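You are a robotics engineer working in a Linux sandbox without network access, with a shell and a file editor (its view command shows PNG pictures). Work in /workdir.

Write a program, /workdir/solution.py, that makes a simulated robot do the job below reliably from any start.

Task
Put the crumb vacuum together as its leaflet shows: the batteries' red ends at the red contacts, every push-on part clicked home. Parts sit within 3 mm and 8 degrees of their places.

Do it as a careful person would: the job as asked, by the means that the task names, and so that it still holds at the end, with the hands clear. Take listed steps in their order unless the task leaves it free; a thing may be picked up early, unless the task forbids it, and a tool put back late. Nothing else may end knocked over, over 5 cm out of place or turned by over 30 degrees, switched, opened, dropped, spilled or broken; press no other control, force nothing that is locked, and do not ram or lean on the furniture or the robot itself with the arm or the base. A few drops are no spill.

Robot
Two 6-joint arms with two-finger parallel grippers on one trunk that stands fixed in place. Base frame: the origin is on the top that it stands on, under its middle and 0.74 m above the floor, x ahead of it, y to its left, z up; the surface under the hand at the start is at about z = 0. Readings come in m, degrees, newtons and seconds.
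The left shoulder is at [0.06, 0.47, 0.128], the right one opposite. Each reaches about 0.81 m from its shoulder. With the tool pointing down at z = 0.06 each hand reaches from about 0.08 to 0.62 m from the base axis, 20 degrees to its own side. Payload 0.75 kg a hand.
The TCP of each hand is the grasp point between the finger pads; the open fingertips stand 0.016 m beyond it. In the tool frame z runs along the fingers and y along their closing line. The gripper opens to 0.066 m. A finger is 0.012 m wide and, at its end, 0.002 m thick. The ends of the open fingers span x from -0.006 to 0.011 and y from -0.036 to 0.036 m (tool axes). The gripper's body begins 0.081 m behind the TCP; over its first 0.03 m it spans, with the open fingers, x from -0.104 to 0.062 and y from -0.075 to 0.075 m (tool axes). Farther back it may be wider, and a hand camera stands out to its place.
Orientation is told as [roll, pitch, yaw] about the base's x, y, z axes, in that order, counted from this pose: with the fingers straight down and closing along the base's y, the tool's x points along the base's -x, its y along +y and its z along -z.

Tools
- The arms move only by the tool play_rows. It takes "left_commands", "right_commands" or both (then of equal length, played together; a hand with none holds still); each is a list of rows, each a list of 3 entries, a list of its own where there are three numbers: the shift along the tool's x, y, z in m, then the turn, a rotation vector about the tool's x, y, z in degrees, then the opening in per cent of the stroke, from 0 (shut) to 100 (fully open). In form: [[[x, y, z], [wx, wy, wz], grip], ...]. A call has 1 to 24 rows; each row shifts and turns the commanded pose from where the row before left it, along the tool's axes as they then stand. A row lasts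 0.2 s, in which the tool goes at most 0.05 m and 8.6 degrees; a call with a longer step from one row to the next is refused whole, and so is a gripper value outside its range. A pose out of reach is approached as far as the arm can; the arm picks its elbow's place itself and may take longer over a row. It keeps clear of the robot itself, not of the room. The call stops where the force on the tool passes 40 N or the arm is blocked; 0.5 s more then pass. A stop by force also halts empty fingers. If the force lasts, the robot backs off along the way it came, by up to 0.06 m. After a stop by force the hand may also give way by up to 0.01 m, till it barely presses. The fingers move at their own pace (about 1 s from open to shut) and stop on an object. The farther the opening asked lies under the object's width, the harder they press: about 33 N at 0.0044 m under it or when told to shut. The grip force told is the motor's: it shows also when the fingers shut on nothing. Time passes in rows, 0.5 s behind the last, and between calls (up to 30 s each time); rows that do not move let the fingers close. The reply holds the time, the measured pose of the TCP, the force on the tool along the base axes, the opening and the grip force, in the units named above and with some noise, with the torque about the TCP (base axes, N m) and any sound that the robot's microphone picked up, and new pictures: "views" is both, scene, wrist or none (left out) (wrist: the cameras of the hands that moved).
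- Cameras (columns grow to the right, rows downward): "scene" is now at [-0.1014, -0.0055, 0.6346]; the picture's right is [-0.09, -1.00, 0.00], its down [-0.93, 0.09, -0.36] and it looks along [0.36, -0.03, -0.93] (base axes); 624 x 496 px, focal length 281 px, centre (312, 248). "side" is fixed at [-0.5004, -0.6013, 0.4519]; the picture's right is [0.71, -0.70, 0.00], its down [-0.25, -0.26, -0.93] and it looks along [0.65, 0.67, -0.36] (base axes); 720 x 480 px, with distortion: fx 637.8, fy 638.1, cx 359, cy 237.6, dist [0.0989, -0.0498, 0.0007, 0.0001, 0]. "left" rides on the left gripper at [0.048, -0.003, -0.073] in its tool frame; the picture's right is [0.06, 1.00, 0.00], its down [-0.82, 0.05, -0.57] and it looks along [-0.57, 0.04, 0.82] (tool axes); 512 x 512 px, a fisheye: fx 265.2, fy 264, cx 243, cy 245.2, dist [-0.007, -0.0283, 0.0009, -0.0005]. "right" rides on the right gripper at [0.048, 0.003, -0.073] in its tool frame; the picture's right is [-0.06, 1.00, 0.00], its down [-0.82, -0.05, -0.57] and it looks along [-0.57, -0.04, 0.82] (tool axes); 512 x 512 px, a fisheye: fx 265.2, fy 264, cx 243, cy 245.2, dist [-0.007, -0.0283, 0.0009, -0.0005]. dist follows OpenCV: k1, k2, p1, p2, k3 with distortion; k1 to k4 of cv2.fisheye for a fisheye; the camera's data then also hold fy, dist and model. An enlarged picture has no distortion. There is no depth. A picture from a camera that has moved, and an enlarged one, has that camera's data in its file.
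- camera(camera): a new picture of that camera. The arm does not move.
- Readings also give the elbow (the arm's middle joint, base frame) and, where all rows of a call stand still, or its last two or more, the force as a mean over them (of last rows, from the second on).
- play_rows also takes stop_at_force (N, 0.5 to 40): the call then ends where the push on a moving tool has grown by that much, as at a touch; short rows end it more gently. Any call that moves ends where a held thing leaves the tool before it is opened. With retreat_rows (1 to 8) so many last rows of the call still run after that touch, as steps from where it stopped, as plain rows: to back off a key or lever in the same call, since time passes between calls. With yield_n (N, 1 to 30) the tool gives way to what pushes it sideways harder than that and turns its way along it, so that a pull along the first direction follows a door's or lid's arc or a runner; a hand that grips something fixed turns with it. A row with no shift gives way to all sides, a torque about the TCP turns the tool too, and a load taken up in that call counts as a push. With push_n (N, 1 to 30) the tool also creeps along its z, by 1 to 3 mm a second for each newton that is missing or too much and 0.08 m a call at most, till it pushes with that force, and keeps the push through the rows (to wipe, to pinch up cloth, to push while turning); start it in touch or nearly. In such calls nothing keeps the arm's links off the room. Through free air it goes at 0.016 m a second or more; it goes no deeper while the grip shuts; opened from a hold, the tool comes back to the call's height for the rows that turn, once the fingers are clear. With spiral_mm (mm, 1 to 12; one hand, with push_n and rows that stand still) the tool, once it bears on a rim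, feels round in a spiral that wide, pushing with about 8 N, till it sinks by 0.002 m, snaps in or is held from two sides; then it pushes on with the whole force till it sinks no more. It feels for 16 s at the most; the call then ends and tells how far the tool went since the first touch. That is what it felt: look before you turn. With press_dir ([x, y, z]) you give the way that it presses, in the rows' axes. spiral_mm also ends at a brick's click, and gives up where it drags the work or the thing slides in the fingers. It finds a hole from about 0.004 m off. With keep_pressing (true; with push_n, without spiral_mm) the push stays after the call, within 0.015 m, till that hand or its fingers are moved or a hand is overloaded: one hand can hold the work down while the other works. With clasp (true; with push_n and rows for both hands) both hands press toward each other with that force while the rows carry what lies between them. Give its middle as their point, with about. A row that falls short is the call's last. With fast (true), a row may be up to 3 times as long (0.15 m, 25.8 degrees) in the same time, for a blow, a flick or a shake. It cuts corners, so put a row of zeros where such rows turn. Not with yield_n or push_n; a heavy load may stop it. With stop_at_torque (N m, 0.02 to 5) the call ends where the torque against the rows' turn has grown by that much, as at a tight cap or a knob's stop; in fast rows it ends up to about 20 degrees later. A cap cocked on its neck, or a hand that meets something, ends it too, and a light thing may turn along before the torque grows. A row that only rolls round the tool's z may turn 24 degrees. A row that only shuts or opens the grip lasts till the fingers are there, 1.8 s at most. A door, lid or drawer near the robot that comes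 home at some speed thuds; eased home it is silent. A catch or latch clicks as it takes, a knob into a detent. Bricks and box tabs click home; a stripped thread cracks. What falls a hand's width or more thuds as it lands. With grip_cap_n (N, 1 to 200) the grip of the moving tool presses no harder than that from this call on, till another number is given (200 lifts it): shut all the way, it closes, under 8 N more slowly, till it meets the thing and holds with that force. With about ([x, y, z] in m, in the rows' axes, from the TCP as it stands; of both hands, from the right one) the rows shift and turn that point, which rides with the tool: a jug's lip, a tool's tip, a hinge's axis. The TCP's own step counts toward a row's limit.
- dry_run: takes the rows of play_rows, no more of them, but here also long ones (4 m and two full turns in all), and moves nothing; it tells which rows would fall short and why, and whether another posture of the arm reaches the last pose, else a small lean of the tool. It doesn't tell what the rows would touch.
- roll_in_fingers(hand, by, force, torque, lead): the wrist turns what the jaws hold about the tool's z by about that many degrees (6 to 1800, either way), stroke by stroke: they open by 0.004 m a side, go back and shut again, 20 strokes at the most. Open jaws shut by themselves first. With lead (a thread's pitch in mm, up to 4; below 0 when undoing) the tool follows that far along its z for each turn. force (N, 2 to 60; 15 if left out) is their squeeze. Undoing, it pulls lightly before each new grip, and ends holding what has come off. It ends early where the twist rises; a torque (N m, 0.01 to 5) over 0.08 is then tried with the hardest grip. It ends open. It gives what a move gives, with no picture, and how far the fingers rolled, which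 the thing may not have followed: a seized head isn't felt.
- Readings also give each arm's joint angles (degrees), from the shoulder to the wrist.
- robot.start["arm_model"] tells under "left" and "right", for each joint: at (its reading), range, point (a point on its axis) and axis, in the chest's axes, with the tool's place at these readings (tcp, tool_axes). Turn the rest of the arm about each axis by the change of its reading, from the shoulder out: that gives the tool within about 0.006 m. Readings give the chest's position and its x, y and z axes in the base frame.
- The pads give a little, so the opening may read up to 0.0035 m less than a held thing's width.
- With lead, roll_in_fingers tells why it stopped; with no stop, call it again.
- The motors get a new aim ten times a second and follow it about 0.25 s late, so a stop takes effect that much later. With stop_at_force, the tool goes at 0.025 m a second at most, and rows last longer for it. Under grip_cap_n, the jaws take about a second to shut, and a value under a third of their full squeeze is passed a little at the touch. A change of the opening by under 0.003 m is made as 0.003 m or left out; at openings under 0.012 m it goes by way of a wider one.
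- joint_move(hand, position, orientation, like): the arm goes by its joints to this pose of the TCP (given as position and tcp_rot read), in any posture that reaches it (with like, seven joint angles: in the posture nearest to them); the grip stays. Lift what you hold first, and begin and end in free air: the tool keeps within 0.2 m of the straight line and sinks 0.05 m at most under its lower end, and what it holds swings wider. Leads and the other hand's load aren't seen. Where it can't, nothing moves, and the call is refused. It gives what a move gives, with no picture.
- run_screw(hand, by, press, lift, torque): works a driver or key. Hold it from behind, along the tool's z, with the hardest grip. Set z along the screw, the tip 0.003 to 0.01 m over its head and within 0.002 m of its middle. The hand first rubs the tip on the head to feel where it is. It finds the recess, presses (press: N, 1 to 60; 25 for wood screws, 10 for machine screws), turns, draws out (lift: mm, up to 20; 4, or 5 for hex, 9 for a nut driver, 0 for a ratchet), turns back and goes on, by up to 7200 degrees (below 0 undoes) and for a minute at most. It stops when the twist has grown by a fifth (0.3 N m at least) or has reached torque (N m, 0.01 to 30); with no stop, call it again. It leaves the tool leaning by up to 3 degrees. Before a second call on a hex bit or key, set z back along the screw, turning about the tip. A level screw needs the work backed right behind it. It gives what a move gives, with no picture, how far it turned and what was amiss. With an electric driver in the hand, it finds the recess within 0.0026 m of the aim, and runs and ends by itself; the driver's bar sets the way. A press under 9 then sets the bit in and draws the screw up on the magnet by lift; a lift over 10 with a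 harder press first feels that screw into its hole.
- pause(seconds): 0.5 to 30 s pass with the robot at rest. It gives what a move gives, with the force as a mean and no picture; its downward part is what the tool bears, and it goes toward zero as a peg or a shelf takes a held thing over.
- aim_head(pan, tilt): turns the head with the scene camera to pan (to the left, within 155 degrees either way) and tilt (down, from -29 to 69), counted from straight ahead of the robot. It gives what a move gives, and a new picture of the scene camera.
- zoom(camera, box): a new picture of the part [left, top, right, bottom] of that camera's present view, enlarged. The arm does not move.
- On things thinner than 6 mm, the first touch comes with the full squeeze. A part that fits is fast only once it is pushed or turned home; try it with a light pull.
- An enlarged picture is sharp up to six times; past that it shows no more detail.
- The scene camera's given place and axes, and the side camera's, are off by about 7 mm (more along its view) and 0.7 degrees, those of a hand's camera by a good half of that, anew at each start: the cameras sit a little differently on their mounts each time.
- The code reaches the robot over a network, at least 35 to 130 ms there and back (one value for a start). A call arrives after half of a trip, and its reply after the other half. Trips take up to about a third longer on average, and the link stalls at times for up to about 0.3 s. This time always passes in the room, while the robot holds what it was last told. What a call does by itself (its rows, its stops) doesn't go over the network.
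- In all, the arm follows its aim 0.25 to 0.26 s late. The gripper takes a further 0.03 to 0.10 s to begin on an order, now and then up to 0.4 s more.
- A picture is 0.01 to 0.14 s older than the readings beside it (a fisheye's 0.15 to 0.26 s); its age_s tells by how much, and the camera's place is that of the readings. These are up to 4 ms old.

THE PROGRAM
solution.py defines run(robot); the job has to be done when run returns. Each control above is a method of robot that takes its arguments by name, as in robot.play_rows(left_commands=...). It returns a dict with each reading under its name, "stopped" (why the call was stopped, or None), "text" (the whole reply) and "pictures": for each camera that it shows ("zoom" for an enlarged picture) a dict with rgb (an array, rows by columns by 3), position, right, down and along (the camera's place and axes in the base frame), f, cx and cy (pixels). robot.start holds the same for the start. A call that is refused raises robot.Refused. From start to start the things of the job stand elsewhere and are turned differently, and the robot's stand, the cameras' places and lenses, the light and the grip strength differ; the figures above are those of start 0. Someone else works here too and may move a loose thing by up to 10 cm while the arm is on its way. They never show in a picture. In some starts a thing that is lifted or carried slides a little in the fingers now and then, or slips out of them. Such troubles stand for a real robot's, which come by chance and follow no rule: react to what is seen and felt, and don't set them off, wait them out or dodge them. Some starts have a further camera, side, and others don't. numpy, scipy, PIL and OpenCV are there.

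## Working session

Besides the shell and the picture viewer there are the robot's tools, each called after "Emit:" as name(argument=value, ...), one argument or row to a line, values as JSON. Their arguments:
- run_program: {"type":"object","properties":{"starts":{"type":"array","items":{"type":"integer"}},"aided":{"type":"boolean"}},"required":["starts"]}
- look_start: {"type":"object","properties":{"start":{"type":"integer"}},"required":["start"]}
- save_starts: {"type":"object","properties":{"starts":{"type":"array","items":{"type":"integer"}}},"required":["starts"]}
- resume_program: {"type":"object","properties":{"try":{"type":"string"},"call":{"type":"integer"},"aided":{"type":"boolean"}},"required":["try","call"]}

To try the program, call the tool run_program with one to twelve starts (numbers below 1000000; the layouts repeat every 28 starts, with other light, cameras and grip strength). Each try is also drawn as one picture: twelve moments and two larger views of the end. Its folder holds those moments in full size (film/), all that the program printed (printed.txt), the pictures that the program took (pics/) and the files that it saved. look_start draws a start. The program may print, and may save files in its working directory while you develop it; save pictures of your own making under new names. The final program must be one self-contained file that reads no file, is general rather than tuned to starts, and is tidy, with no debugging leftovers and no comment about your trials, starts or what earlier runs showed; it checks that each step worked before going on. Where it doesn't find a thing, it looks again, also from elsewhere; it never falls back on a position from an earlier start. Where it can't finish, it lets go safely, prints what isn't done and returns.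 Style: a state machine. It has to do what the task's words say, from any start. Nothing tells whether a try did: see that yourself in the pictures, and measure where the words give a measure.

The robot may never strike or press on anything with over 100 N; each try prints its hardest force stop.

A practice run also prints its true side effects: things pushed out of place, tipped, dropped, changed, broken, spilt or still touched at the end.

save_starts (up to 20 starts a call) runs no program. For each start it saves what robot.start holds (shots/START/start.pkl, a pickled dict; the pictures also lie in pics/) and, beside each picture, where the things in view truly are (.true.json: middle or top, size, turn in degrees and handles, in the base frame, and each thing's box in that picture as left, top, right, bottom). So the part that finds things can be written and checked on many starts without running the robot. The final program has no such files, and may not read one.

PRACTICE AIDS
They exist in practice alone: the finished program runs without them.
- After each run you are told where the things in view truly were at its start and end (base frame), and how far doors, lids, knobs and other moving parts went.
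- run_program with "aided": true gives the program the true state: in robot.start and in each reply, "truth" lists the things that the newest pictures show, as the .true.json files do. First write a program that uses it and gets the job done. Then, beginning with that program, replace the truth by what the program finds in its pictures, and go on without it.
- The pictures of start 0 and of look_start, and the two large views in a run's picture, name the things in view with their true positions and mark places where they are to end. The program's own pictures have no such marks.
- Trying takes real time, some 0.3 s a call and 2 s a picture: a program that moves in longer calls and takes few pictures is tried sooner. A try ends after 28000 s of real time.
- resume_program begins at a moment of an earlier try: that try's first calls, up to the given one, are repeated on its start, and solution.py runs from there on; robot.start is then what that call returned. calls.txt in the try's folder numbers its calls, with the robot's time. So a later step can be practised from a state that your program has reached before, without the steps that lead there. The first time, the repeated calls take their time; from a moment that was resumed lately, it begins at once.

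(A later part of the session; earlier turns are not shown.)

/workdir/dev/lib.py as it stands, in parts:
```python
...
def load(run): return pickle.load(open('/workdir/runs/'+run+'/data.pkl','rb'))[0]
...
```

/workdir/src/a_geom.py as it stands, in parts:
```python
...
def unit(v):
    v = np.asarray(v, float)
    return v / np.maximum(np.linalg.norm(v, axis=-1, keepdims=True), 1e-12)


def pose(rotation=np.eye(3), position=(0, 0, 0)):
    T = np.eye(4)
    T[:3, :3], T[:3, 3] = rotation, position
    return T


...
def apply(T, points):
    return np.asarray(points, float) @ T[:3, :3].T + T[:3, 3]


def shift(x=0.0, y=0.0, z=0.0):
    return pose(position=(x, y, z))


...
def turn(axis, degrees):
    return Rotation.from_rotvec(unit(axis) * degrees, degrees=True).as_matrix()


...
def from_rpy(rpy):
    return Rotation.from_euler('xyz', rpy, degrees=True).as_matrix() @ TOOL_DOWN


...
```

```bash
cd /workdir && cat dev/lib.py dev/base.py dev/t5.py; cat tt2.py show.py grid.py
```

```text
import sys,pickle,glob,time,re,os
for _f in sorted(glob.glob('/workdir/src/[a-e]_*.py')): exec(compile(open(_f).read(),_f,'exec'))
np.set_printoptions(precision=4,suppress=True,linewidth=170)
def tr(p):
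    t=p['truth']; return t['things'] if isinstance(t,dict) else t
def truth(p,n): return [x for x in tr(p) if x['name']==n][-1]
def load(run): return pickle.load(open('/workdir/runs/'+run+'/data.pkl','rb'))[0]
def overlay(v,items,size=500,text='',crop=True,pad=12,gamma=0.75):
    pts=[]
    for it in items:
        P,t=visible_edges(v,it[0],it[1],it[2] if len(it)>2 else ()); pts.append(v.project(apply(it[1],P)) if len(P) else np.zeros((0,2)))
    A=np.concatenate(pts)
    if crop and len(A):
        lo=A.min(0)-pad; hi=A.max(0)+pad; c=(lo+hi)/2; h=(hi-lo).max()/2
    else: c=np.array([v.width,v.height])/2; h=max(v.width,v.height)/2
    s=size/(2*h); M=np.array([[s,0,size/2-s*c[0]],[0,s,size/2-s*c[1]]])
    im=cv2.warpAffine(v.rgb[...,::-1].copy(),M,(size,size),flags=cv2.INTER_CUBIC); im=(255*(im/255.)**gamma).astype(np.uint8)
    for k,p in enumerate(pts):
        for q in p@M[:,:2].T+M[:,2]: cv2.circle(im,(int(q[0]*8),int(q[1]*8)),5,[(0,255,255),(255,0,255),(0,255,0),(255,255,0)][k%4],-1,cv2.LINE_AA,3)
    for k,l in enumerate(text.split('\n')): cv2.putText(im,l,(3,12+13*k),0,0.42,(0,0,0),3); cv2.putText(im,l,(3,12+13*k),0,0.42,(255,255,255),1)
    return im
def sheet(ims,cols,out='/workdir/v/a.png'):
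    H=max(i.shape[0] for i in ims);W=max(i.shape[1] for i in ims)
    M=np.zeros((H*((len(ims)+cols-1)//cols),W*cols,3),np.uint8)
    for k,i in enumerate(ims): M[k//cols*H:k//cols*H+i.shape[0],k%cols*W:k%cols*W+i.shape[1]]=i
    cv2.imwrite(out,M)
import numpy as np, cv2, pickle
from scipy.spatial.transform import Rotation as Ro
np.set_printoptions(precision=4,suppress=True,linewidth=160)
R0=np.diag([-1.,1,-1])
def rot(rpy): return Ro.from_euler('xyz',rpy,degrees=True).as_matrix()@R0
def rpy(R): return Ro.from_matrix(R@R0).as_euler('xyz',degrees=True)
def proj(c,P):
    d=np.array(P)-c['position']
    x,y,z=d@c['right'],d@c['down'],d@c['along']
    if c.get('model')=='fisheye':
        r=np.hypot(x,y); t=np.arctan2(r,z); k=c['dist']; td=t*(1+k[0]*t**2+k[1]*t**4+k[2]*t**6+k[3]*t**8)
        return c['cx']+c['f']*td*x/r, c['cy']+c['fy']*td*y/r
    return c['cx']+c['f']*x/z, c['cy']+c['f']*y/z
def things(r):
    t=r['truth']; t=t['things'] if isinstance(t,dict) else t
    return {x['name']:x for x in t}
LOG=[]
class Arm:
    def __init__(s,robot,side):
        s.robot=robot; s.side=side; s.grip=100; s.take(robot.start); s.cp=s.p.copy(); s.cR=s.R.copy()
    def take(s,r):
        s.r=r; s.p=np.array(r[s.side+'_position']); s.R=rot(r[s.side+'_tcp_rot']); s.F=np.array(r[s.side+'_wrist_force']); s.w=r[s.side+'_gripper_width']
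        ex=[l for l in r['text'].split('\n') if not l.startswith(('time:','left_','right_','chest','head pan')) and 'joints allow' not in l]
        if ex: print('   >>',r['time'],ex)
        LOG.append({k:v for k,v in r.items() if k not in('pictures','truth')})
    def jm(s,p,o):
        s.take(s.robot.joint_move(hand=s.side,position=list(map(float,p)),orientation=list(map(float,o)))); s.cp=np.array(p,float); s.cR=rot(o); return s.r
    def go(s,p=None,R=None,grip=None,step=0.03,hold=0,**kw):
        p=s.cp if p is None else np.array(p,float); R=s.cR if R is None else R
        if grip is not None: s.grip=grip
        rv=Ro.from_matrix(s.cR.T@R).as_rotvec(degrees=True)
        n=int(max(1,np.ceil(np.linalg.norm(p-s.cp)/step),np.ceil(np.linalg.norm(rv)/8)))
        rows=[]; Rk=s.cR; dR=Ro.from_rotvec(rv/n,degrees=True).as_matrix()
        for k in range(n):
            rows.append([(Rk.T@(p-s.cp)/n).tolist(),(rv/n).tolist(),s.grip]); Rk=Rk@dR
        rows+=[[[0,0,0],[0,0,0],s.grip]]*hold
        for k in range(0,len(rows),24):
            s.take(s.robot.play_rows(**{s.side+'_commands':rows[k:k+24]},**kw))
        s.cp=p.copy(); s.cR=R
        return s.r
    def show(s,tag=''):
        print(tag,'t',s.r['time'],'cmd',s.cp,rpy(s.cR).round(1),'err',((s.p-s.cp)*1000).round(1),(rpy(s.R)-rpy(s.cR)).round(1),'F',s.F,'w',s.w,s.r['stopped'] or '')

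PICS=[]
def keep(tag,r,cam,A=None):
    p=dict(r['pictures'][cam]); p['tag']=tag
    if A is not None: p['reading']={k:v for k,v in A.r.items() if k not in('pictures','truth','text')}; p['cmd']=(A.cp.copy(),A.cR.copy()); p['side']=A.side
    if 'truth' in r: p['truth']=r['truth']
    PICS.append(p); return p
def dump():
    pickle.dump((PICS,LOG),open('data.pkl','wb'))
def zoom_at(robot,name,cam,c,rad):
    u,v=proj(cam,c); h=rad/np.linalg.norm(np.array(c)-cam['position'])*cam['f']
    return robot.zoom(camera=name,box=[int(max(0,u-h)),int(max(0,v-h)),int(u+h+1),int(v+h+1)])
exec(open('/workdir/dev/lib.py').read())
from scipy.optimize import least_squares
O=pickle.load(open('/workdir/dev/kin.pkl','rb'))
def twists(am,q):
    T=shift(z=0.128); out=[]
    for j in range(7):
        a=np.array(am['axis'][j]); 
        if not a.any(): continue
        p=np.array(am['point'][j]); out.append((T[:3,:3]@unit(a),apply(T,p)))
        R=turn(a,q[j]-am['at'][j]); T=T@pose(R,p-R@p)
    return out
for run in sorted({o[0] for o in O}):
  am=pickle.load(open('/workdir/shots/%s/start.pkl'%run.split('start')[1],'rb'))['arm_model']
  for side in ('left','right'):
    obs=[o for o in O if o[0]==run and o[2]==side]
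    pre=[(twists(am[side],o[7][side+'_joint angles']),pose(from_rpy(o[7][side+'_tcp_rot']),o[7][side+'_position'])) for o in obs]
    names=sorted({(o[3],tuple(o[4])) for o in obs})
    for mode in ('joint','joint+sag','joint+tool'):
      def res(x,raw=False):
        r=[]
        for o,(tw,H) in zip(obs,pre):
            E=np.eye(4)
            for j,(a,p) in enumerate(tw):
                tau=np.cross(apply(H,[0,0,-0.12])-p,-UP)@a
                R=turn(a,x[j]+(x[12+j]*tau/0.3 if mode=='joint+sag' else 0)); E=E@pose(R,p-R@p)
            C=inverse(H)@o[8]; M=pose(Rotation.from_rotvec(x[9:12],degrees=True).as_matrix(),x[6:9]*MM)
            X=pose(Rotation.from_rotvec(x[12:15],degrees=True).as_matrix()) if mode=='joint+tool' else np.eye(4)
            T=E@H@X@C@M@inverse(o[8])@o[5]
            k=names.index((o[3],tuple(o[4]))); r.append(np.r_[(T[:3,3]-o[4])/MM-x[18+3*k:21+3*k],np.degrees(T[:2,2])])
        if raw: return np.array(r)
        return np.concatenate([np.ravel(r)*2,x[:6]/3,x[6:9]/3,x[9:12]/0.4,x[12:18]/3,x[18:]/0.4])
      s=least_squares(res,np.zeros(18+3*len(names)),loss='cauchy',f_scale=1.5); r=res(s.x,True)
      print(run,side[0],'%-10s'%mode,len(obs),'med',np.median(abs(r),0).round(2),'dq',s.x[:6].round(1),'cam',s.x[6:12].round(1),s.x[12:18].round(1) if mode!='joint' else '')
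import json,pickle,sys,numpy as np
def truth(s):
    T={}
    for c in ['scene','side','left','right']:
        try: j=json.load(open(f'shots/{s}/pics/000_{c}.true.json'))
        except: continue
        for t in j['things']:
            T[(t['name'],tuple(t['centre']))]=t
    return list(T.values())
if __name__=='__main__':
  for s in map(int,sys.argv[1:]):
    T=truth(s); g=lambda n:[t for t in T if t['name']==n]
    f=lambda n:' '.join('%4d,%4d,%2d/%4d/%2d'%(*(np.array(t['centre'])*1000),t['yaw'],t['tilt']) for t in g(n))
    h=lambda n:' '.join('%3d,%4d'%(*(np.array(t['centre'][:2])*1000),) for t in g(n))
    print('%2d'%s,'mot',f('small motor'),'| btn',h('push button'),'| pot',h('dust pot'),'| val',h('inlet valve'),'| fan',h('fan wheel'),'| hou',h('fan housing'),'| leaf',h('crumb vacuum leaflet'),g('crumb vacuum leaflet')[0]['yaw'],'| bat',f('red-tipped battery')[:20])
import sys,pickle,cv2,numpy as np,re
# show.py run regex cols size
P,_=pickle.load(open(sys.argv[1]+'/data.pkl','rb'))
cols=int(sys.argv[3]); S=int(sys.argv[4])
ims=[]
for i,p in enumerate(P):
    if re.search(sys.argv[2],'%d:%s'%(i,p['tag'])):
        im=p['rgb'][...,::-1]; s=S/max(im.shape[:2]); im=cv2.resize(im,None,fx=s,fy=s,interpolation=cv2.INTER_AREA if s<1 else cv2.INTER_CUBIC)
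        im=(255*(im/255.)**0.8).astype(np.uint8)
        cv2.putText(im,'%d %s'%(i,p['tag']),(4,14),0,0.45,(0,255,255),1); ims.append(im)
H=max(i.shape[0] for i in ims);W=max(i.shape[1] for i in ims)
rows=(len(ims)+cols-1)//cols
M=np.zeros((H*rows,W*cols,3),np.uint8)
for k,i in enumerate(ims): M[k//cols*H:k//cols*H+i.shape[0],k%cols*W:k%cols*W+i.shape[1]]=i
cv2.imwrite('v/a.png',M)
import sys,cv2,numpy as np
# grid.py out cols scale files...
out,cols,sc=sys.argv[1],int(sys.argv[2]),float(sys.argv[3])
ims=[]
for f in sys.argv[4:]:
    im=cv2.imread(f); im=cv2.resize(im,None,fx=sc,fy=sc,interpolation=cv2.INTER_AREA if sc<1 else cv2.INTER_CUBIC)
    cv2.putText(im,f.split('/')[-1][:-4],(4,14),0,0.45,(0,255,255),1); ims.append(im)
H=max(i.shape[0] for i in ims);W=max(i.shape[1] for i in ims)
rows=(len(ims)+cols-1)//cols
M=np.zeros((H*rows,W*cols,3),np.uint8)
for k,i in enumerate(ims): M[k//cols*H:k//cols*H+i.shape[0],k%cols*W:k%cols*W+i.shape[1]]=i
cv2.imwrite(out,M)
```

View /workdir/start0/pics/000_scene.png

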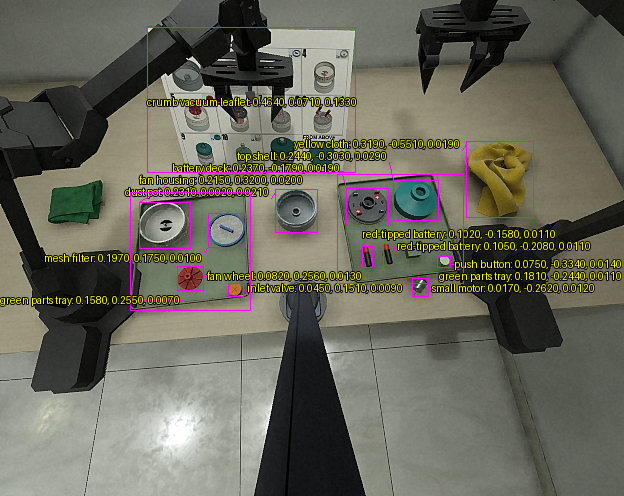

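View /workdir/start0/pics/000_side.png

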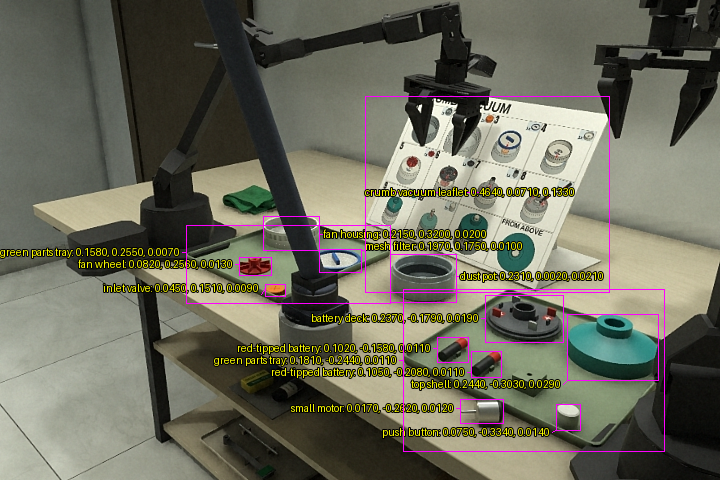

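```bash
cd /workdir && python3 -c "
import pickle
for r in ['006_start0','007_start0']:
    P,_=pickle.load(open('runs/'+r+'/data.pkl','rb'))
    print(r,[ '%d:%s'%(i,p['tag']) for i,p in enumerate(P)])
"; cat shots/0/pics/000_scene.true.json | python3 -c "
import json,sys
j=json.load(sys.stdin)
for t in j['things']: print(t)
print([k for k in j])"
```

```text
006_start0 ['0:scene', '1:scene dust pot', '2:side dust pot', '3:scene mesh filter', '4:side mesh filter', '5:scene fan housing', '6:side fan housing', '7:scene fan wheel', '8:side fan wheel', '9:scene inlet valve', '10:side inlet valve', '11:scene battery deck', '12:side battery deck', '13:scene top shell', '14:side top shell', '15:scene push button', '16:side push button', '17:scene small motor', '18:side small motor', '19:scene red-tipped battery', '20:side red-tipped battery', '21:raw dust pot', '22:zoom dust pot', '23:raw dust pot', '24:zoom dust pot', '25:raw dust pot', '26:zoom dust pot', '27:raw mesh filter', '28:zoom mesh filter', '29:raw mesh filter', '30:zoom mesh filter', '31:raw mesh filter', '32:zoom mesh filter', '33:raw fan housing', '34:zoom fan housing', '35:raw fan housing', '36:zoom fan housing', '37:raw fan housing', '38:zoom fan housing', '39:raw fan wheel', '40:zoom fan wheel', '41:raw fan wheel', '42:zoom fan wheel', '43:raw inlet valve', '44:zoom inlet valve', '45:raw inlet valve', '46:zoom inlet valve', '47:raw battery deck', '48:zoom battery deck', '49:raw battery deck', '50:zoom battery deck', '51:raw battery deck', '52:zoom battery deck', '53:raw top shell', '54:zoom top shell', '55:raw top shell', '56:zoom top shell', '57:raw top shell', '58:zoom top shell', '59:raw push button', '60:zoom push button', '61:raw push button', '62:zoom push button', '63:raw small motor', '64:zoom small motor',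 '65:raw small motor', '66:zoom small motor', '67:raw red-tipped battery', '68:zoom red-tipped battery', '69:raw red-tipped battery', '70:zoom red-tipped battery']
007_start0 ['0:finger raw 100', '1:finger zoom 100', '2:finger raw 75', '3:finger zoom 75', '4:finger raw 50', '5:finger zoom 50', '6:finger raw 25', '7:finger zoom 25', '8:finger raw 0', '9:finger zoom 0', '10:kin yaw 0', '11:kin yaw -45', '12:kin yaw -90', '13:kin yaw -135', '14:kin yaw -45', '15:kin yaw 45', '16:kin yaw 0', '17:kin d [0, 0.04, 0]', '18:kin d [0, -0.04, 0]', '19:kin d [-0.04, 0, 0]', '20:kin d [0.03, 0, 0]', '21:kin d [0, 0, 0.05]', '22:kin d [0, 0, 0.1]', '23:kin d [0, 0, -0.02]', '24:kin d [0, 0, 0]', '25:kin o [0, 20, 0]', '26:kin o [0, -20, 0]', '27:kin o [15, 0, 0]', '28:kin o [-15, 0, 0]', '29:kin o [0, 0, 0]', '30:kin s 0 3', '31:kin s 0 3', '32:kin s 0 3', '33:kin s 0 3', '34:kin s 0 -3', '35:kin s 0 -3', '36:kin s 0 -3', '37:kin s 0 -3', '38:kin s 1 3', '39:kin s 1 3', '40:kin s 1 3', '41:kin s 1 3', '42:kin s 1 -3', '43:kin s 1 -3', '44:kin s 1 -3', '45:kin s 1 -3', '46:finger raw 100', '47:finger zoom 100', '48:finger raw 75', '49:finger zoom 75', '50:finger raw 50', '51:finger zoom 50', '52:finger raw 25', '53:finger zoom 25', '54:finger raw 0', '55:finger zoom 0', '56:kin yaw 0', '57:kin yaw 45', '58:kin yaw 90', '59:kin yaw 135', '60:kin yaw 45', '61:kin yaw -45', '62:kin yaw 0', '63:kin d [0, 0.04, 0]', '64:kin d [0, -0.04, 0]', '65:kin d [-0.04, 0, 0]', '66:kin d [0.03, 0, 0]', '67:kin d [0, 0, 0.05]', '68:kin d [0, 0, 0.1]', '69:kin d [0, 0, -0.02]', '70:kin d [0, 0, 0]', '71:kin o [0, 20, 0]', '72:kin o [0, -20, 0]', '73:kin o [15, 0, 0]', '74:kin o [-15, 0, 0]', '75:kin o [0, 0, 0]', '76:kin s 0 3', '77:kin s 0 3', '78:kin s 0 3', '79:kin s 0 3', '80:kin s 0 -3', '81:kin s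 0 -3', '82:kin s 0 -3', '83:kin s 0 -3', '84:kin s 1 3', '85:kin s 1 3', '86:kin s 1 3', '87:kin s 1 3', '88:kin s 1 -3', '89:kin s 1 -3', '90:kin s 1 -3', '91:kin s 1 -3', '92:other 0', '93:other zoom 0', '94:other -90', '95:other zoom -90', '96:other -45', '97:other zoom -45']
{'name': 'dust pot', 'centre': [0.231, 0.002, 0.021], 'size': [0.104, 0.104, 0.042], 'yaw': 79.0, 'tilt': 0, 'foot_top_z': [0.0, 0.042], 'box': [275, 189, 317, 232]}
{'name': 'mesh filter', 'centre': [0.197, 0.175, 0.01], 'size': [0.089, 0.089, 0.012], 'yaw': 61.0, 'tilt': 0, 'foot_top_z': [0.004, 0.017], 'box': [208, 213, 245, 247]}
{'name': 'fan wheel', 'centre': [0.082, 0.256, 0.013], 'size': [0.056, 0.056, 0.017], 'yaw': 76.0, 'tilt': 0, 'foot_top_z': [0.004, 0.021], 'box': [177, 266, 203, 290]}
{'name': 'small motor', 'centre': [0.017, -0.262, 0.012], 'size': [0.024, 0.024, 0.044], 'yaw': 48.0, 'tilt': 90, 'foot_top_z': [-0.003, 0.027], 'box': [412, 278, 428, 296]}
{'name': 'red-tipped battery', 'centre': [0.102, -0.158, 0.011], 'size': [0.014, 0.014, 0.05], 'yaw': -87.0, 'tilt': 90, 'foot_top_z': [0.003, 0.019], 'box': [362, 246, 372, 267]}
{'name': 'red-tipped battery', 'centre': [0.105, -0.208, 0.011], 'size': [0.014, 0.014, 0.05], 'yaw': -87.0, 'tilt': 90, 'foot_top_z': [0.003, 0.019], 'box': [383, 243, 393, 265]}
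{'name': 'inlet valve', 'centre': [0.045, 0.151, 0.009], 'size': [0.03, 0.03, 0.01], 'yaw': 132.0, 'tilt': 0, 'foot_top_z': [0.004, 0.014], 'box': [228, 283, 243, 296]}
{'name': 'fan housing', 'centre': [0.215, 0.32, 0.02], 'size': [0.106, 0.106, 0.032], 'yaw': -87.0, 'tilt': 0, 'foot_top_z': [0.004, 0.036], 'box': [139, 202, 190, 248]}
{'name': 'battery deck', 'centre': [0.237, -0.179, 0.019], 'size': [0.106, 0.106, 0.029], 'yaw': -87.0, 'tilt': 0, 'foot_top_z': [0.004, 0.033], 'box': [346, 188, 388, 225]}
{'name': 'top shell', 'centre': [0.244, -0.303, 0.029], 'size': [0.106, 0.106, 0.05], 'yaw': -87.0, 'tilt': 0, 'foot_top_z': [0.004, 0.054], 'box': [393, 180, 438, 220]}
{'name': 'push button', 'centre': [0.075, -0.334, 0.014], 'size': [0.023, 0.023, 0.02], 'yaw': -117.0, 'tilt': 0, 'foot_top_z': [0.004, 0.024], 'box': [437, 256, 450, 267]}
{'name': 'crumb vacuum leaflet', 'centre': [0.464, 0.071, 0.133], 'size': [0.42, 0.193, 0.265], 'yaw': -95.0, 'tilt': 0, 'foot_top_z': [0.0, 0.265], 'box': [147, 27, 355, 172]}
{'name': 'green parts tray', 'centre': [0.181, -0.244, 0.011], 'size': [0.26, 0.27, 0.022], 'yaw': -87.0, 'tilt': 0, 'foot_top_z': [0.0, 0.022], 'box': [337, 174, 463, 283]}
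{'name': 'green parts tray', 'centre': [0.158, 0.255, 0.007], 'size': [0.26, 0.27, 0.014], 'yaw': -87.0, 'tilt': 0, 'foot_top_z': [0.0, 0.014], 'box': [130, 192, 250, 310]}
{'name': 'yellow cloth', 'centre': [0.319, -0.551, 0.019], 'corners': [[0.192, -0.551, 0.016], [0.378, -0.655, 0.007], [0.413, -0.554, 0.001], [0.205, -0.461, 0.001]], 'top_z': 0.071, 'own_corners': [[0.415, -0.625, 0.001], [0.371, -0.531, 0.001], [0.205, -0.461, 0.001], [0.344, -0.548, 0.047]], 'lies_open': 0.27, 'box': [466, 141, 533, 217]}
['time_s', 'things']
```

```bash
cd /workdir && python3 show.py runs/006_start0 '^(11|12|17|18|19|20|48|50|52|64|66|68):' 4 400
```

```text
(no output)
```

View /workdir/v/a.png

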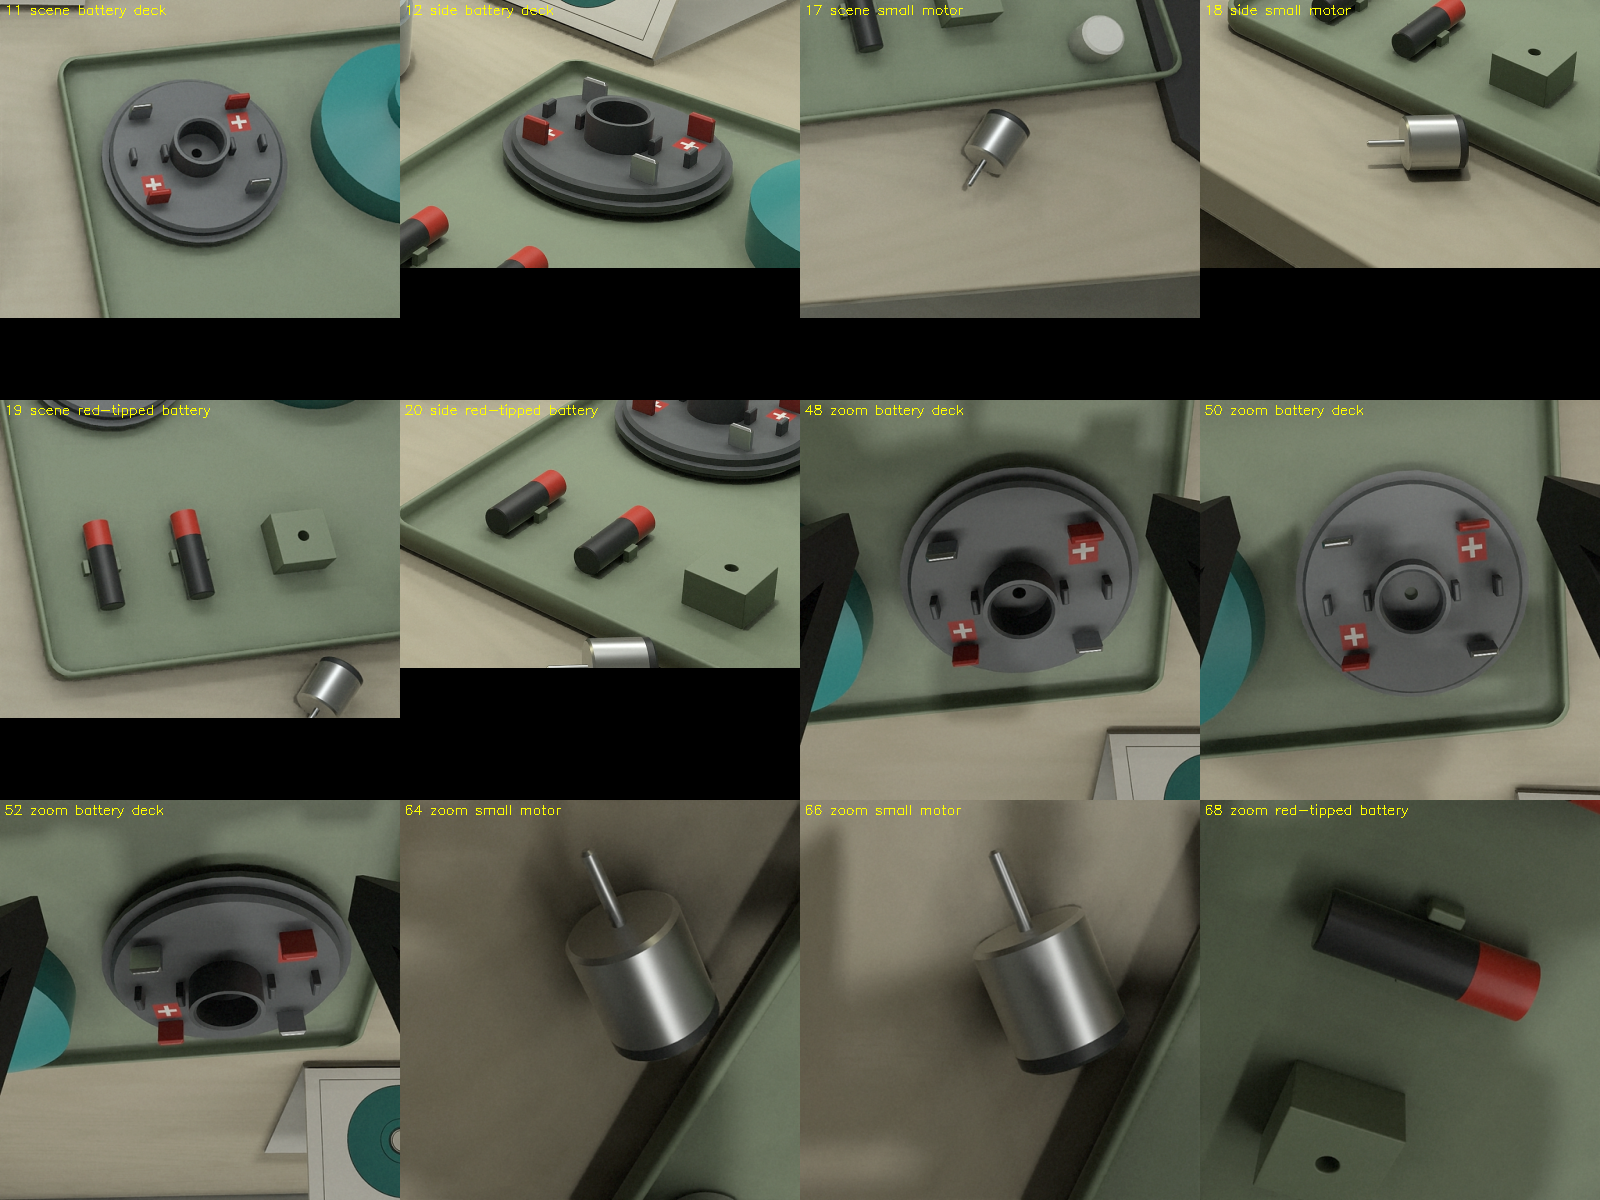

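```bash
cd /workdir && cat > dev/t7.py <<'EOF'
exec(open('/workdir/dev/lib.py').read())
def twists(am,q):
    T=shift(z=0.128); out=[]
    for j in range(7):
        a=np.array(am['axis'][j]); 
        if not a.any(): continue
        p=np.array(am['point'][j]); out.append((T[:3,:3]@unit(a),apply(T,p)))
        R=turn(a,q[j]-am['at'][j]); T=T@pose(R,p-R@p)
    return out,T
S=pickle.load(open('/workdir/shots/0/start.pkl','rb')); am=S['arm_model']; print(am['left']); print(am['right'])
P=load('007_start0'); last=None
for i,p in enumerate(P[:46]):
    if 'reading' not in p or 'zoom' in p['tag']: continue
    s=p['side']; r=p['reading']; q=np.array(r[s+'_joint angles']); tw,T=twists(am[s],q)
    H=pose(from_rpy(r[s+'_tcp_rot']),r[s+'_position']); cp,cR=p['cmd']
    J=np.array([np.r_[np.cross(a,H[:3,3]-o),a] for a,o in tw]).T
    e=np.r_[cp-H[:3,3],Rotation.from_matrix(cR@H[:3,:3].T).as_rotvec()]
    lag=np.degrees(np.linalg.solve(J,e)); q6=np.delete(q,2)
    print('%-22s'%p['tag'],'q',q6.round(1),'dq',(q6-last).round(1) if last is not None else '','lag',lag.round(2),'F',r[s+'_wrist_force']); last=q6
EOF
python3 dev/t7.py
```

```text
{'at': [54.41, 29.43, 0.0, 49.38, 0.11, 102.55, 53.88], 'range': [[-175.0, 175.0], [-104.0, 70.0], [0.0, 0.0], [2.0, 178.0], [-175.0, 175.0], [-105.0, 126.0], [-175.0, 175.0]], 'point': [[0.06, 0.47, -0.048], [0.06, 0.47, 0.0], [0.06, 0.47, 0.0], [0.176, 0.308, 0.2321], [0.2902, 0.1484, 0.2709], [0.3473, 0.0687, 0.2903], [0.3456, 0.0705, 0.1856]], 'axis': [[0.0, 0.0, -1.0], [0.8132, 0.582, 0.0], [0.0, 0.0, 0.0], [0.8132, 0.582, 0.0], [-0.5709, 0.7977, -0.1942], [0.8134, 0.5817, -0.002], [0.0153, -0.0181, 0.9997]], 'slides': [False, False, False, False, False, False, False], 'tcp': [0.3443, 0.0723, 0.0906], 'tool_axes': [[-0.9999, 0.0086, 0.0147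], [0.0089, 0.9998, 0.0179], [-0.0145, 0.018, -0.9997]]}
{'at': [37.61, -4.67, 0.0, 84.31, 0.01, 101.58, 37.41], 'range': [[-175.0, 175.0], [-104.0, 70.0], [0.0, 0.0], [2.0, 178.0], [-175.0, 175.0], [-105.0, 126.0], [-175.0, 175.0]], 'point': [[0.06, -0.47, -0.048], [0.06, -0.47, 0.0], [0.06, -0.47, 0.0], [0.0877, -0.4487, 0.3039], [0.2435, -0.3286, 0.3398], [0.3215, -0.2686, 0.3578], [0.3197, -0.2699, 0.2531]], 'axis': [[0.0, 0.0, 1.0], [-0.6103, 0.7922, 0.0], [0.0, 0.0, 0.0], [-0.6103, 0.7922, 0.0], [0.7793, 0.6003, 0.1798], [-0.6103, 0.7922, 0.0002], [-0.017, -0.0129, -0.9998]], 'slides': [False, False, False, False, False, False, False], 'tcp': [0.3181, -0.2712, 0.1581], 'tool_axes': [[-0.9999, -0.0026, 0.0163], [-0.0028, 0.9999, -0.0129], [-0.0162, -0.0129, -0.9998]]}
finger raw 100         q [  6.5  17.9  76.3   3.  111.6   7.3] dq  lag [-0.13 -0.28 -1.1  -0.03  0.38 -0.43] F [-9.8, 0.1, -3.0]
finger raw 75          q [  6.5  18.1  76.    2.8 111.8   7.1] dq [ 0.   0.2 -0.3 -0.2  0.2 -0.2] lag [-0.07 -0.48 -0.83  0.03  0.2  -0.26] F [-10.3, 0.2, -3.9]
finger raw 50          q [  6.5  18.1  76.    2.8 111.9   7.1] dq [0.  0.  0.  0.  0.1 0. ] lag [-0.07 -0.51 -0.74  0.03  0.14 -0.26] F [-7.0, 0.4, -2.3]
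finger raw 25          q [  6.5  18.2  75.9   2.8 111.9   7.1] dq [ 0.   0.1 -0.1  0.   0.   0. ] lag [-0.07 -0.53 -0.69  0.03  0.11 -0.26] F [-7.9, 0.6, -2.0]
finger raw 0           q [  6.5  18.2  75.8   2.8 111.9   7.1] dq [ 0.   0.  -0.1  0.   0.   0. ] lag [-0.07 -0.55 -0.63  0.03  0.07 -0.26] F [-7.4, 0.3, -2.5]
kin yaw 0              q [69.7 31.3 70.9  0.1 78.5 69.6] dq [ 63.2  13.1  -4.9  -2.7 -33.4  62.5] lag [ 0.23 -0.57  0.06 -0.07 -0.15  0.34] F [0.6, -1.1, 3.2]
kin yaw -45            q [69.7 31.3 71.2  0.2 78.4 25.3] dq [  0.    0.    0.3   0.1  -0.1 -44.3] lag [ 0.17 -0.6  -0.21 -0.12 -0.12 -0.4 ] F [-0.1, -2.7, 3.5]
kin yaw -90            q [ 69.8  31.3  71.2   0.   78.2 -19.7] dq [  0.1   0.    0.   -0.2  -0.2 -45. ] lag [ 0.11 -0.54 -0.33  0.05  0.15 -0.4 ] F [1.0, -2.6, 3.4]
kin yaw -135           q [ 69.8  31.3  71.4   0.   78.1 -64.6] dq [  0.    0.    0.2   0.   -0.1 -44.9] lag [ 0.15 -0.61 -0.45 -0.03  0.3  -0.45] F [1.1, -3.3, 2.7]
kin yaw -45            q [69.8 31.4 70.8  0.1 78.8 24.5] dq [ 0.   0.1 -0.6  0.1  0.7 89.1] lag [ 0.09 -0.6   0.04 -0.1  -0.38  0.32] F [0.8, -1.2, 3.4]
kin yaw 45             q [ 69.8  31.4  71.1   0.1  78.3 114.5] dq [ 0.   0.   0.3  0.  -0.5 90. ] lag [ 0.09 -0.72 -0.08 -0.06 -0.06  0.3 ] F [2.4, -3.3, 3.1]
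kin yaw 0              q [69.8 31.4 71.2  0.2 78.4 70.3] dq [  0.    0.    0.1   0.1   0.1 -44.2] lag [ 0.09 -0.6  -0.32 -0.21 -0.   -0.46] F [1.1, -3.4, 2.4]
kin d [0, 0.04, 0]     q [68.3 24.1 83.2  0.2 73.7 68.6] dq [-1.5 -7.3 12.   0.  -4.7 -1.7] lag [-0.08 -0.89  0.04 -0.25 -0.21 -0.41] F [1.6, -4.9, 2.0]
kin d [0, -0.04, 0]    q [71.3 40.4 55.1  0.2 85.3 71.2] dq [  3.   16.3 -28.1   0.   11.6   2.6] lag [ 0.13 -0.82  0.51 -0.15 -0.48  0.15] F [0.3, -2.8, 3.0]
kin d [-0.04, 0, 0]    q [74.1 29.3 75.3  0.2 76.7 74.1] dq [  2.8 -11.1  20.2   0.   -8.6   2.9] lag [ 0.17 -1.12 -0.06 -0.16 -0.11  0.12] F [2.3, -6.6, 1.3]
kin d [0.03, 0, 0]     q [66.8 33.6 67.1  0.2 80.1 67.2] dq [-7.3  4.3 -8.2  0.   3.4 -6.9] lag [-0.03 -0.39 -0.38 -0.14  0.07 -0.5 ] F [-0.8, 0.7, 2.3]
kin d [0, 0, 0.05]     q [69.8 31.1 63.7  0.2 87.2 69.7] dq [ 3.  -2.5 -3.4  0.   7.1  2.5] lag [ 0.09 -1.9   0.07 -0.13 -0.14  0.12] F [4.7, -13.2, 1.1]
kin d [0, 0, 0.1]      q [69.8 31.2 53.8  0.2 96.9 69.8] dq [ 0.   0.1 -9.9  0.   9.7  0.1] lag [ 0.17 -1.51 -0.22 -0.16 -0.15  0.06] F [4.8, -11.6, 3.3]
kin d [0, 0, -0.02]    q [69.9 32.  73.6  0.2 75.1 69.7] dq [  0.1   0.8  19.8   0.  -21.8  -0.1] lag [-0.   -0.23 -0.38 -0.21  0.    0.15] F [0.0, 0.1, 3.3]
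kin d [0, 0, 0]        q [69.9 32.  70.9  0.2 78.5 69.7] dq [ 0.   0.  -2.7  0.   3.4  0. ] lag [-0.01 -1.26  0.12 -0.15 -0.2   0.13] F [2.3, -6.6, 1.7]
kin o [0, 20, 0]       q [63.  37.8 62.1 17.7 90.1 61.7] dq [-6.9  5.8 -8.8 17.5 11.6 -8. ] lag [-0.12 -0.45 -0.25  0.04  0.16 -0.18] F [-0.1, -1.6, 3.3]
kin o [0, -20, 0]      q [ 77.5  28.3  79.  -20.3  70.5  83.7] dq [ 14.5  -9.5  16.9 -38.  -19.6  22. ] lag [ 0.1  -0.85 -0.13 -0.41 -0.01  0.2 ] F [1.4, -5.6, 3.0]
kin o [15, 0, 0]       q [ 71.9  43.3  51.3  -4.6 100.2  71.2] dq [ -5.6  15.  -27.7  15.7  29.7 -12.5] lag [-0.16 -0.5  -0.39 -0.16  0.3   0.23] F [0.2, -2.8, 2.2]
kin o [-15, 0, 0]      q [68.  22.5 87.4  6.7 57.5 65.2] dq [ -3.9 -20.8  36.1  11.3 -42.7  -6. ] lag [-0.32 -0.87 -0.16  0.08 -0.13 -0.57] F [0.8, -4.5, 1.9]
kin o [0, 0, 0]        q [69.7 31.4 70.7  0.3 78.7 69.7] dq [  1.7   8.9 -16.7  -6.4  21.2   4.5] lag [ 0.17 -0.64  0.22 -0.26 -0.32  0.23] F [1.3, -1.1, 3.2]
kin s 0 3              q [69.7 31.5 70.8  0.3 78.7 69.7] dq [0.  0.1 0.1 0.  0.  0. ] lag [-0.12 -0.6  -0.17 -0.3  -0.18 -0.16] F [-1.5, 2.4, 1.3]
kin s 0 3              q [69.5 31.7 70.8  0.3 78.8 69.7] dq [-0.2  0.2  0.   0.   0.1  0. ] lag [-0.19 -0.51 -0.65 -0.29 -0.11 -0.42] F [-4.3, 8.2, -0.9]
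kin s 0 3              q [69.2 31.9 70.7  0.3 78.9 69.4] dq [-0.3  0.2 -0.1  0.   0.1 -0.3] lag [-0.17 -0.57 -0.82 -0.31 -0.11 -0.49] F [-4.5, 9.9, -0.8]
kin s 0 3              q [68.8 32.2 70.2  0.3 79.1 69.1] dq [-0.4  0.3 -0.5  0.   0.2 -0.3] lag [-0.16 -0.57 -0.74 -0.3  -0.2  -0.39] F [-4.9, 10.1, -0.9]
kin s 0 -3             q [68.8 32.2 70.1  0.3 79.1 69.1] dq [ 0.   0.  -0.1  0.   0.   0. ] lag [ 0.17 -0.77 -0.36 -0.32 -0.27 -0.05] F [-2.7, 8.9, -0.8]
kin s 0 -3             q [68.9 32.2 70.1  0.3 79.  69.1] dq [ 0.1  0.   0.   0.  -0.1  0. ] lag [ 0.33 -0.98  0.03 -0.26 -0.33  0.19] F [0.9, -0.9, 1.5]
kin s 0 -3             q [69.4 32.2 70.4  0.3 78.8 69.4] dq [ 0.5  0.   0.3  0.  -0.2  0.3] lag [ 0.21 -1.21  0.13 -0.24 -0.29  0.17] F [3.0, -6.2, 1.0]
kin s 0 -3             q [69.7 32.2 71.   0.3 78.6 69.6] dq [ 0.3  0.   0.6  0.  -0.2  0.2] lag [ 0.26 -1.46 -0.04 -0.23 -0.19  0.22] F [4.1, -9.3, 0.6]
kin s 1 3              q [69.7 32.1 71.9  0.2 78.1 69.7] dq [ 0.  -0.1  0.9 -0.1 -0.5  0.1] lag [ 0.07 -2.    0.14 -0.22 -0.14  0.13] F [4.7, -12.3, -0.2]
kin s 1 3              q [69.8 31.6 72.9  0.2 77.6 69.7] dq [ 0.1 -0.5  1.   0.  -0.5  0. ] lag [-0.07 -2.15  0.2  -0.19 -0.15 -0.01] F [4.4, -12.6, 0.1]
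kin s 1 3              q [69.7 31.  73.8  0.2 77.3 69.6] dq [-0.1 -0.6  0.9  0.  -0.3 -0.1] lag [-0.17 -2.08  0.24 -0.19 -0.26 -0.11] F [4.9, -12.7, -0.3]
kin s 1 3              q [69.7 30.2 75.1  0.2 76.8 69.6] dq [ 0.  -0.8  1.3  0.  -0.5  0. ] lag [-0.19 -1.96  0.03 -0.2  -0.16 -0.22] F [3.7, -12.1, -0.8]
kin s 1 -3             q [69.7 30.2 74.9  0.2 77.1 69.6] dq [ 0.   0.  -0.2  0.   0.3  0. ] lag [-0.13 -1.29 -0.87 -0.16 -0.02 -0.17] F [-2.4, 4.6, -3.1]
kin s 1 -3             q [69.7 30.2 73.9  0.2 77.4 69.6] dq [ 0.   0.  -1.   0.   0.3  0. ] lag [ 0.02 -0.67 -0.86 -0.12  0.1  -0.05] F [-3.0, 9.4, -1.4]
kin s 1 -3             q [69.7 30.6 73.   0.2 77.8 69.7] dq [ 0.   0.4 -0.9  0.   0.4  0.1] lag [ 0.14 -0.44 -1.07 -0.15  0.17  0.08] F [-3.3, 10.3, -0.8]
kin s 1 -3             q [69.7 31.1 72.   0.2 78.2 69.7] dq [ 0.   0.5 -1.   0.   0.4  0. ] lag [ 0.26 -0.43 -1.03 -0.15  0.13  0.2 ] F [-3.4, 11.1, -1.3]
```

```bash
cd /workdir && python3 show.py runs/007_start1 '^(0|4|8|1|5|9):' 3 530; cat dev/t6.py
```

```text
exec(open('/workdir/dev/lib.py').read())
D=load('007_start1')
def H(p):
    rd=p['reading']; s=p['side']; return pose(from_rpy(rd[s+'_tcp_rot']),rd[s+'_position'])
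def tri(items):
    A=np.zeros((3,3)); b=np.zeros(3)
    for i,px,sg in items:
        p=D[i]; v=View(p); Hi=inverse(H(p)); w=p['reading'][p['side']+'_gripper_width']
        o=apply(Hi,v.eye); d=Hi[:3,:3]@v.rays(np.array(px)*512/520.)
        o=o-np.array([0,sg*w/2,0]); M=np.eye(3)-np.outer(d,d); A+=M; b+=M@o
    return (np.linalg.solve(A,b)*1e3).round(1)
print([D[i]['reading']['left_gripper_width'] for i in range(10)])
print('tipA L',tri([(1,(58,126),-1),(5,(153,132),-1)]),'R',tri([(1,(428,149),1),(5,(337,143),1)]))
print('tipB L',tri([(1,(67,177),-1),(5,(156,183),-1)]),'R',tri([(1,(415,198),1),(5,(329,192),1)]))
print('far L',tri([(0,(93,400),-1),(4,(144,412),-1)]),'R',tri([(0,(374,410),1),(4,(320,420),1)]))
print('hole L',tri([(0,(134,218),-1),(4,(178,217),-1)]),'R',tri([(0,(345,229),1),(4,(301,223),1)]))
print('outer L',tri([(0,(40,225),-1),(4,(92,231),-1)]),'R',tri([(0,(462,247),1),(4,(402,240),1)]))
for i in (0,46): print(inverse(H(D[i]))@View(D[i]).T)
ims=[cv2.resize((255*(D[i]['rgb'][150:450,:260,::-1]/255.)**0.5).astype(np.uint8),None,fx=2.5,fy=2.5,interpolation=cv2.INTER_CUBIC) for i in (0,4)]
sheet(ims,2)
```

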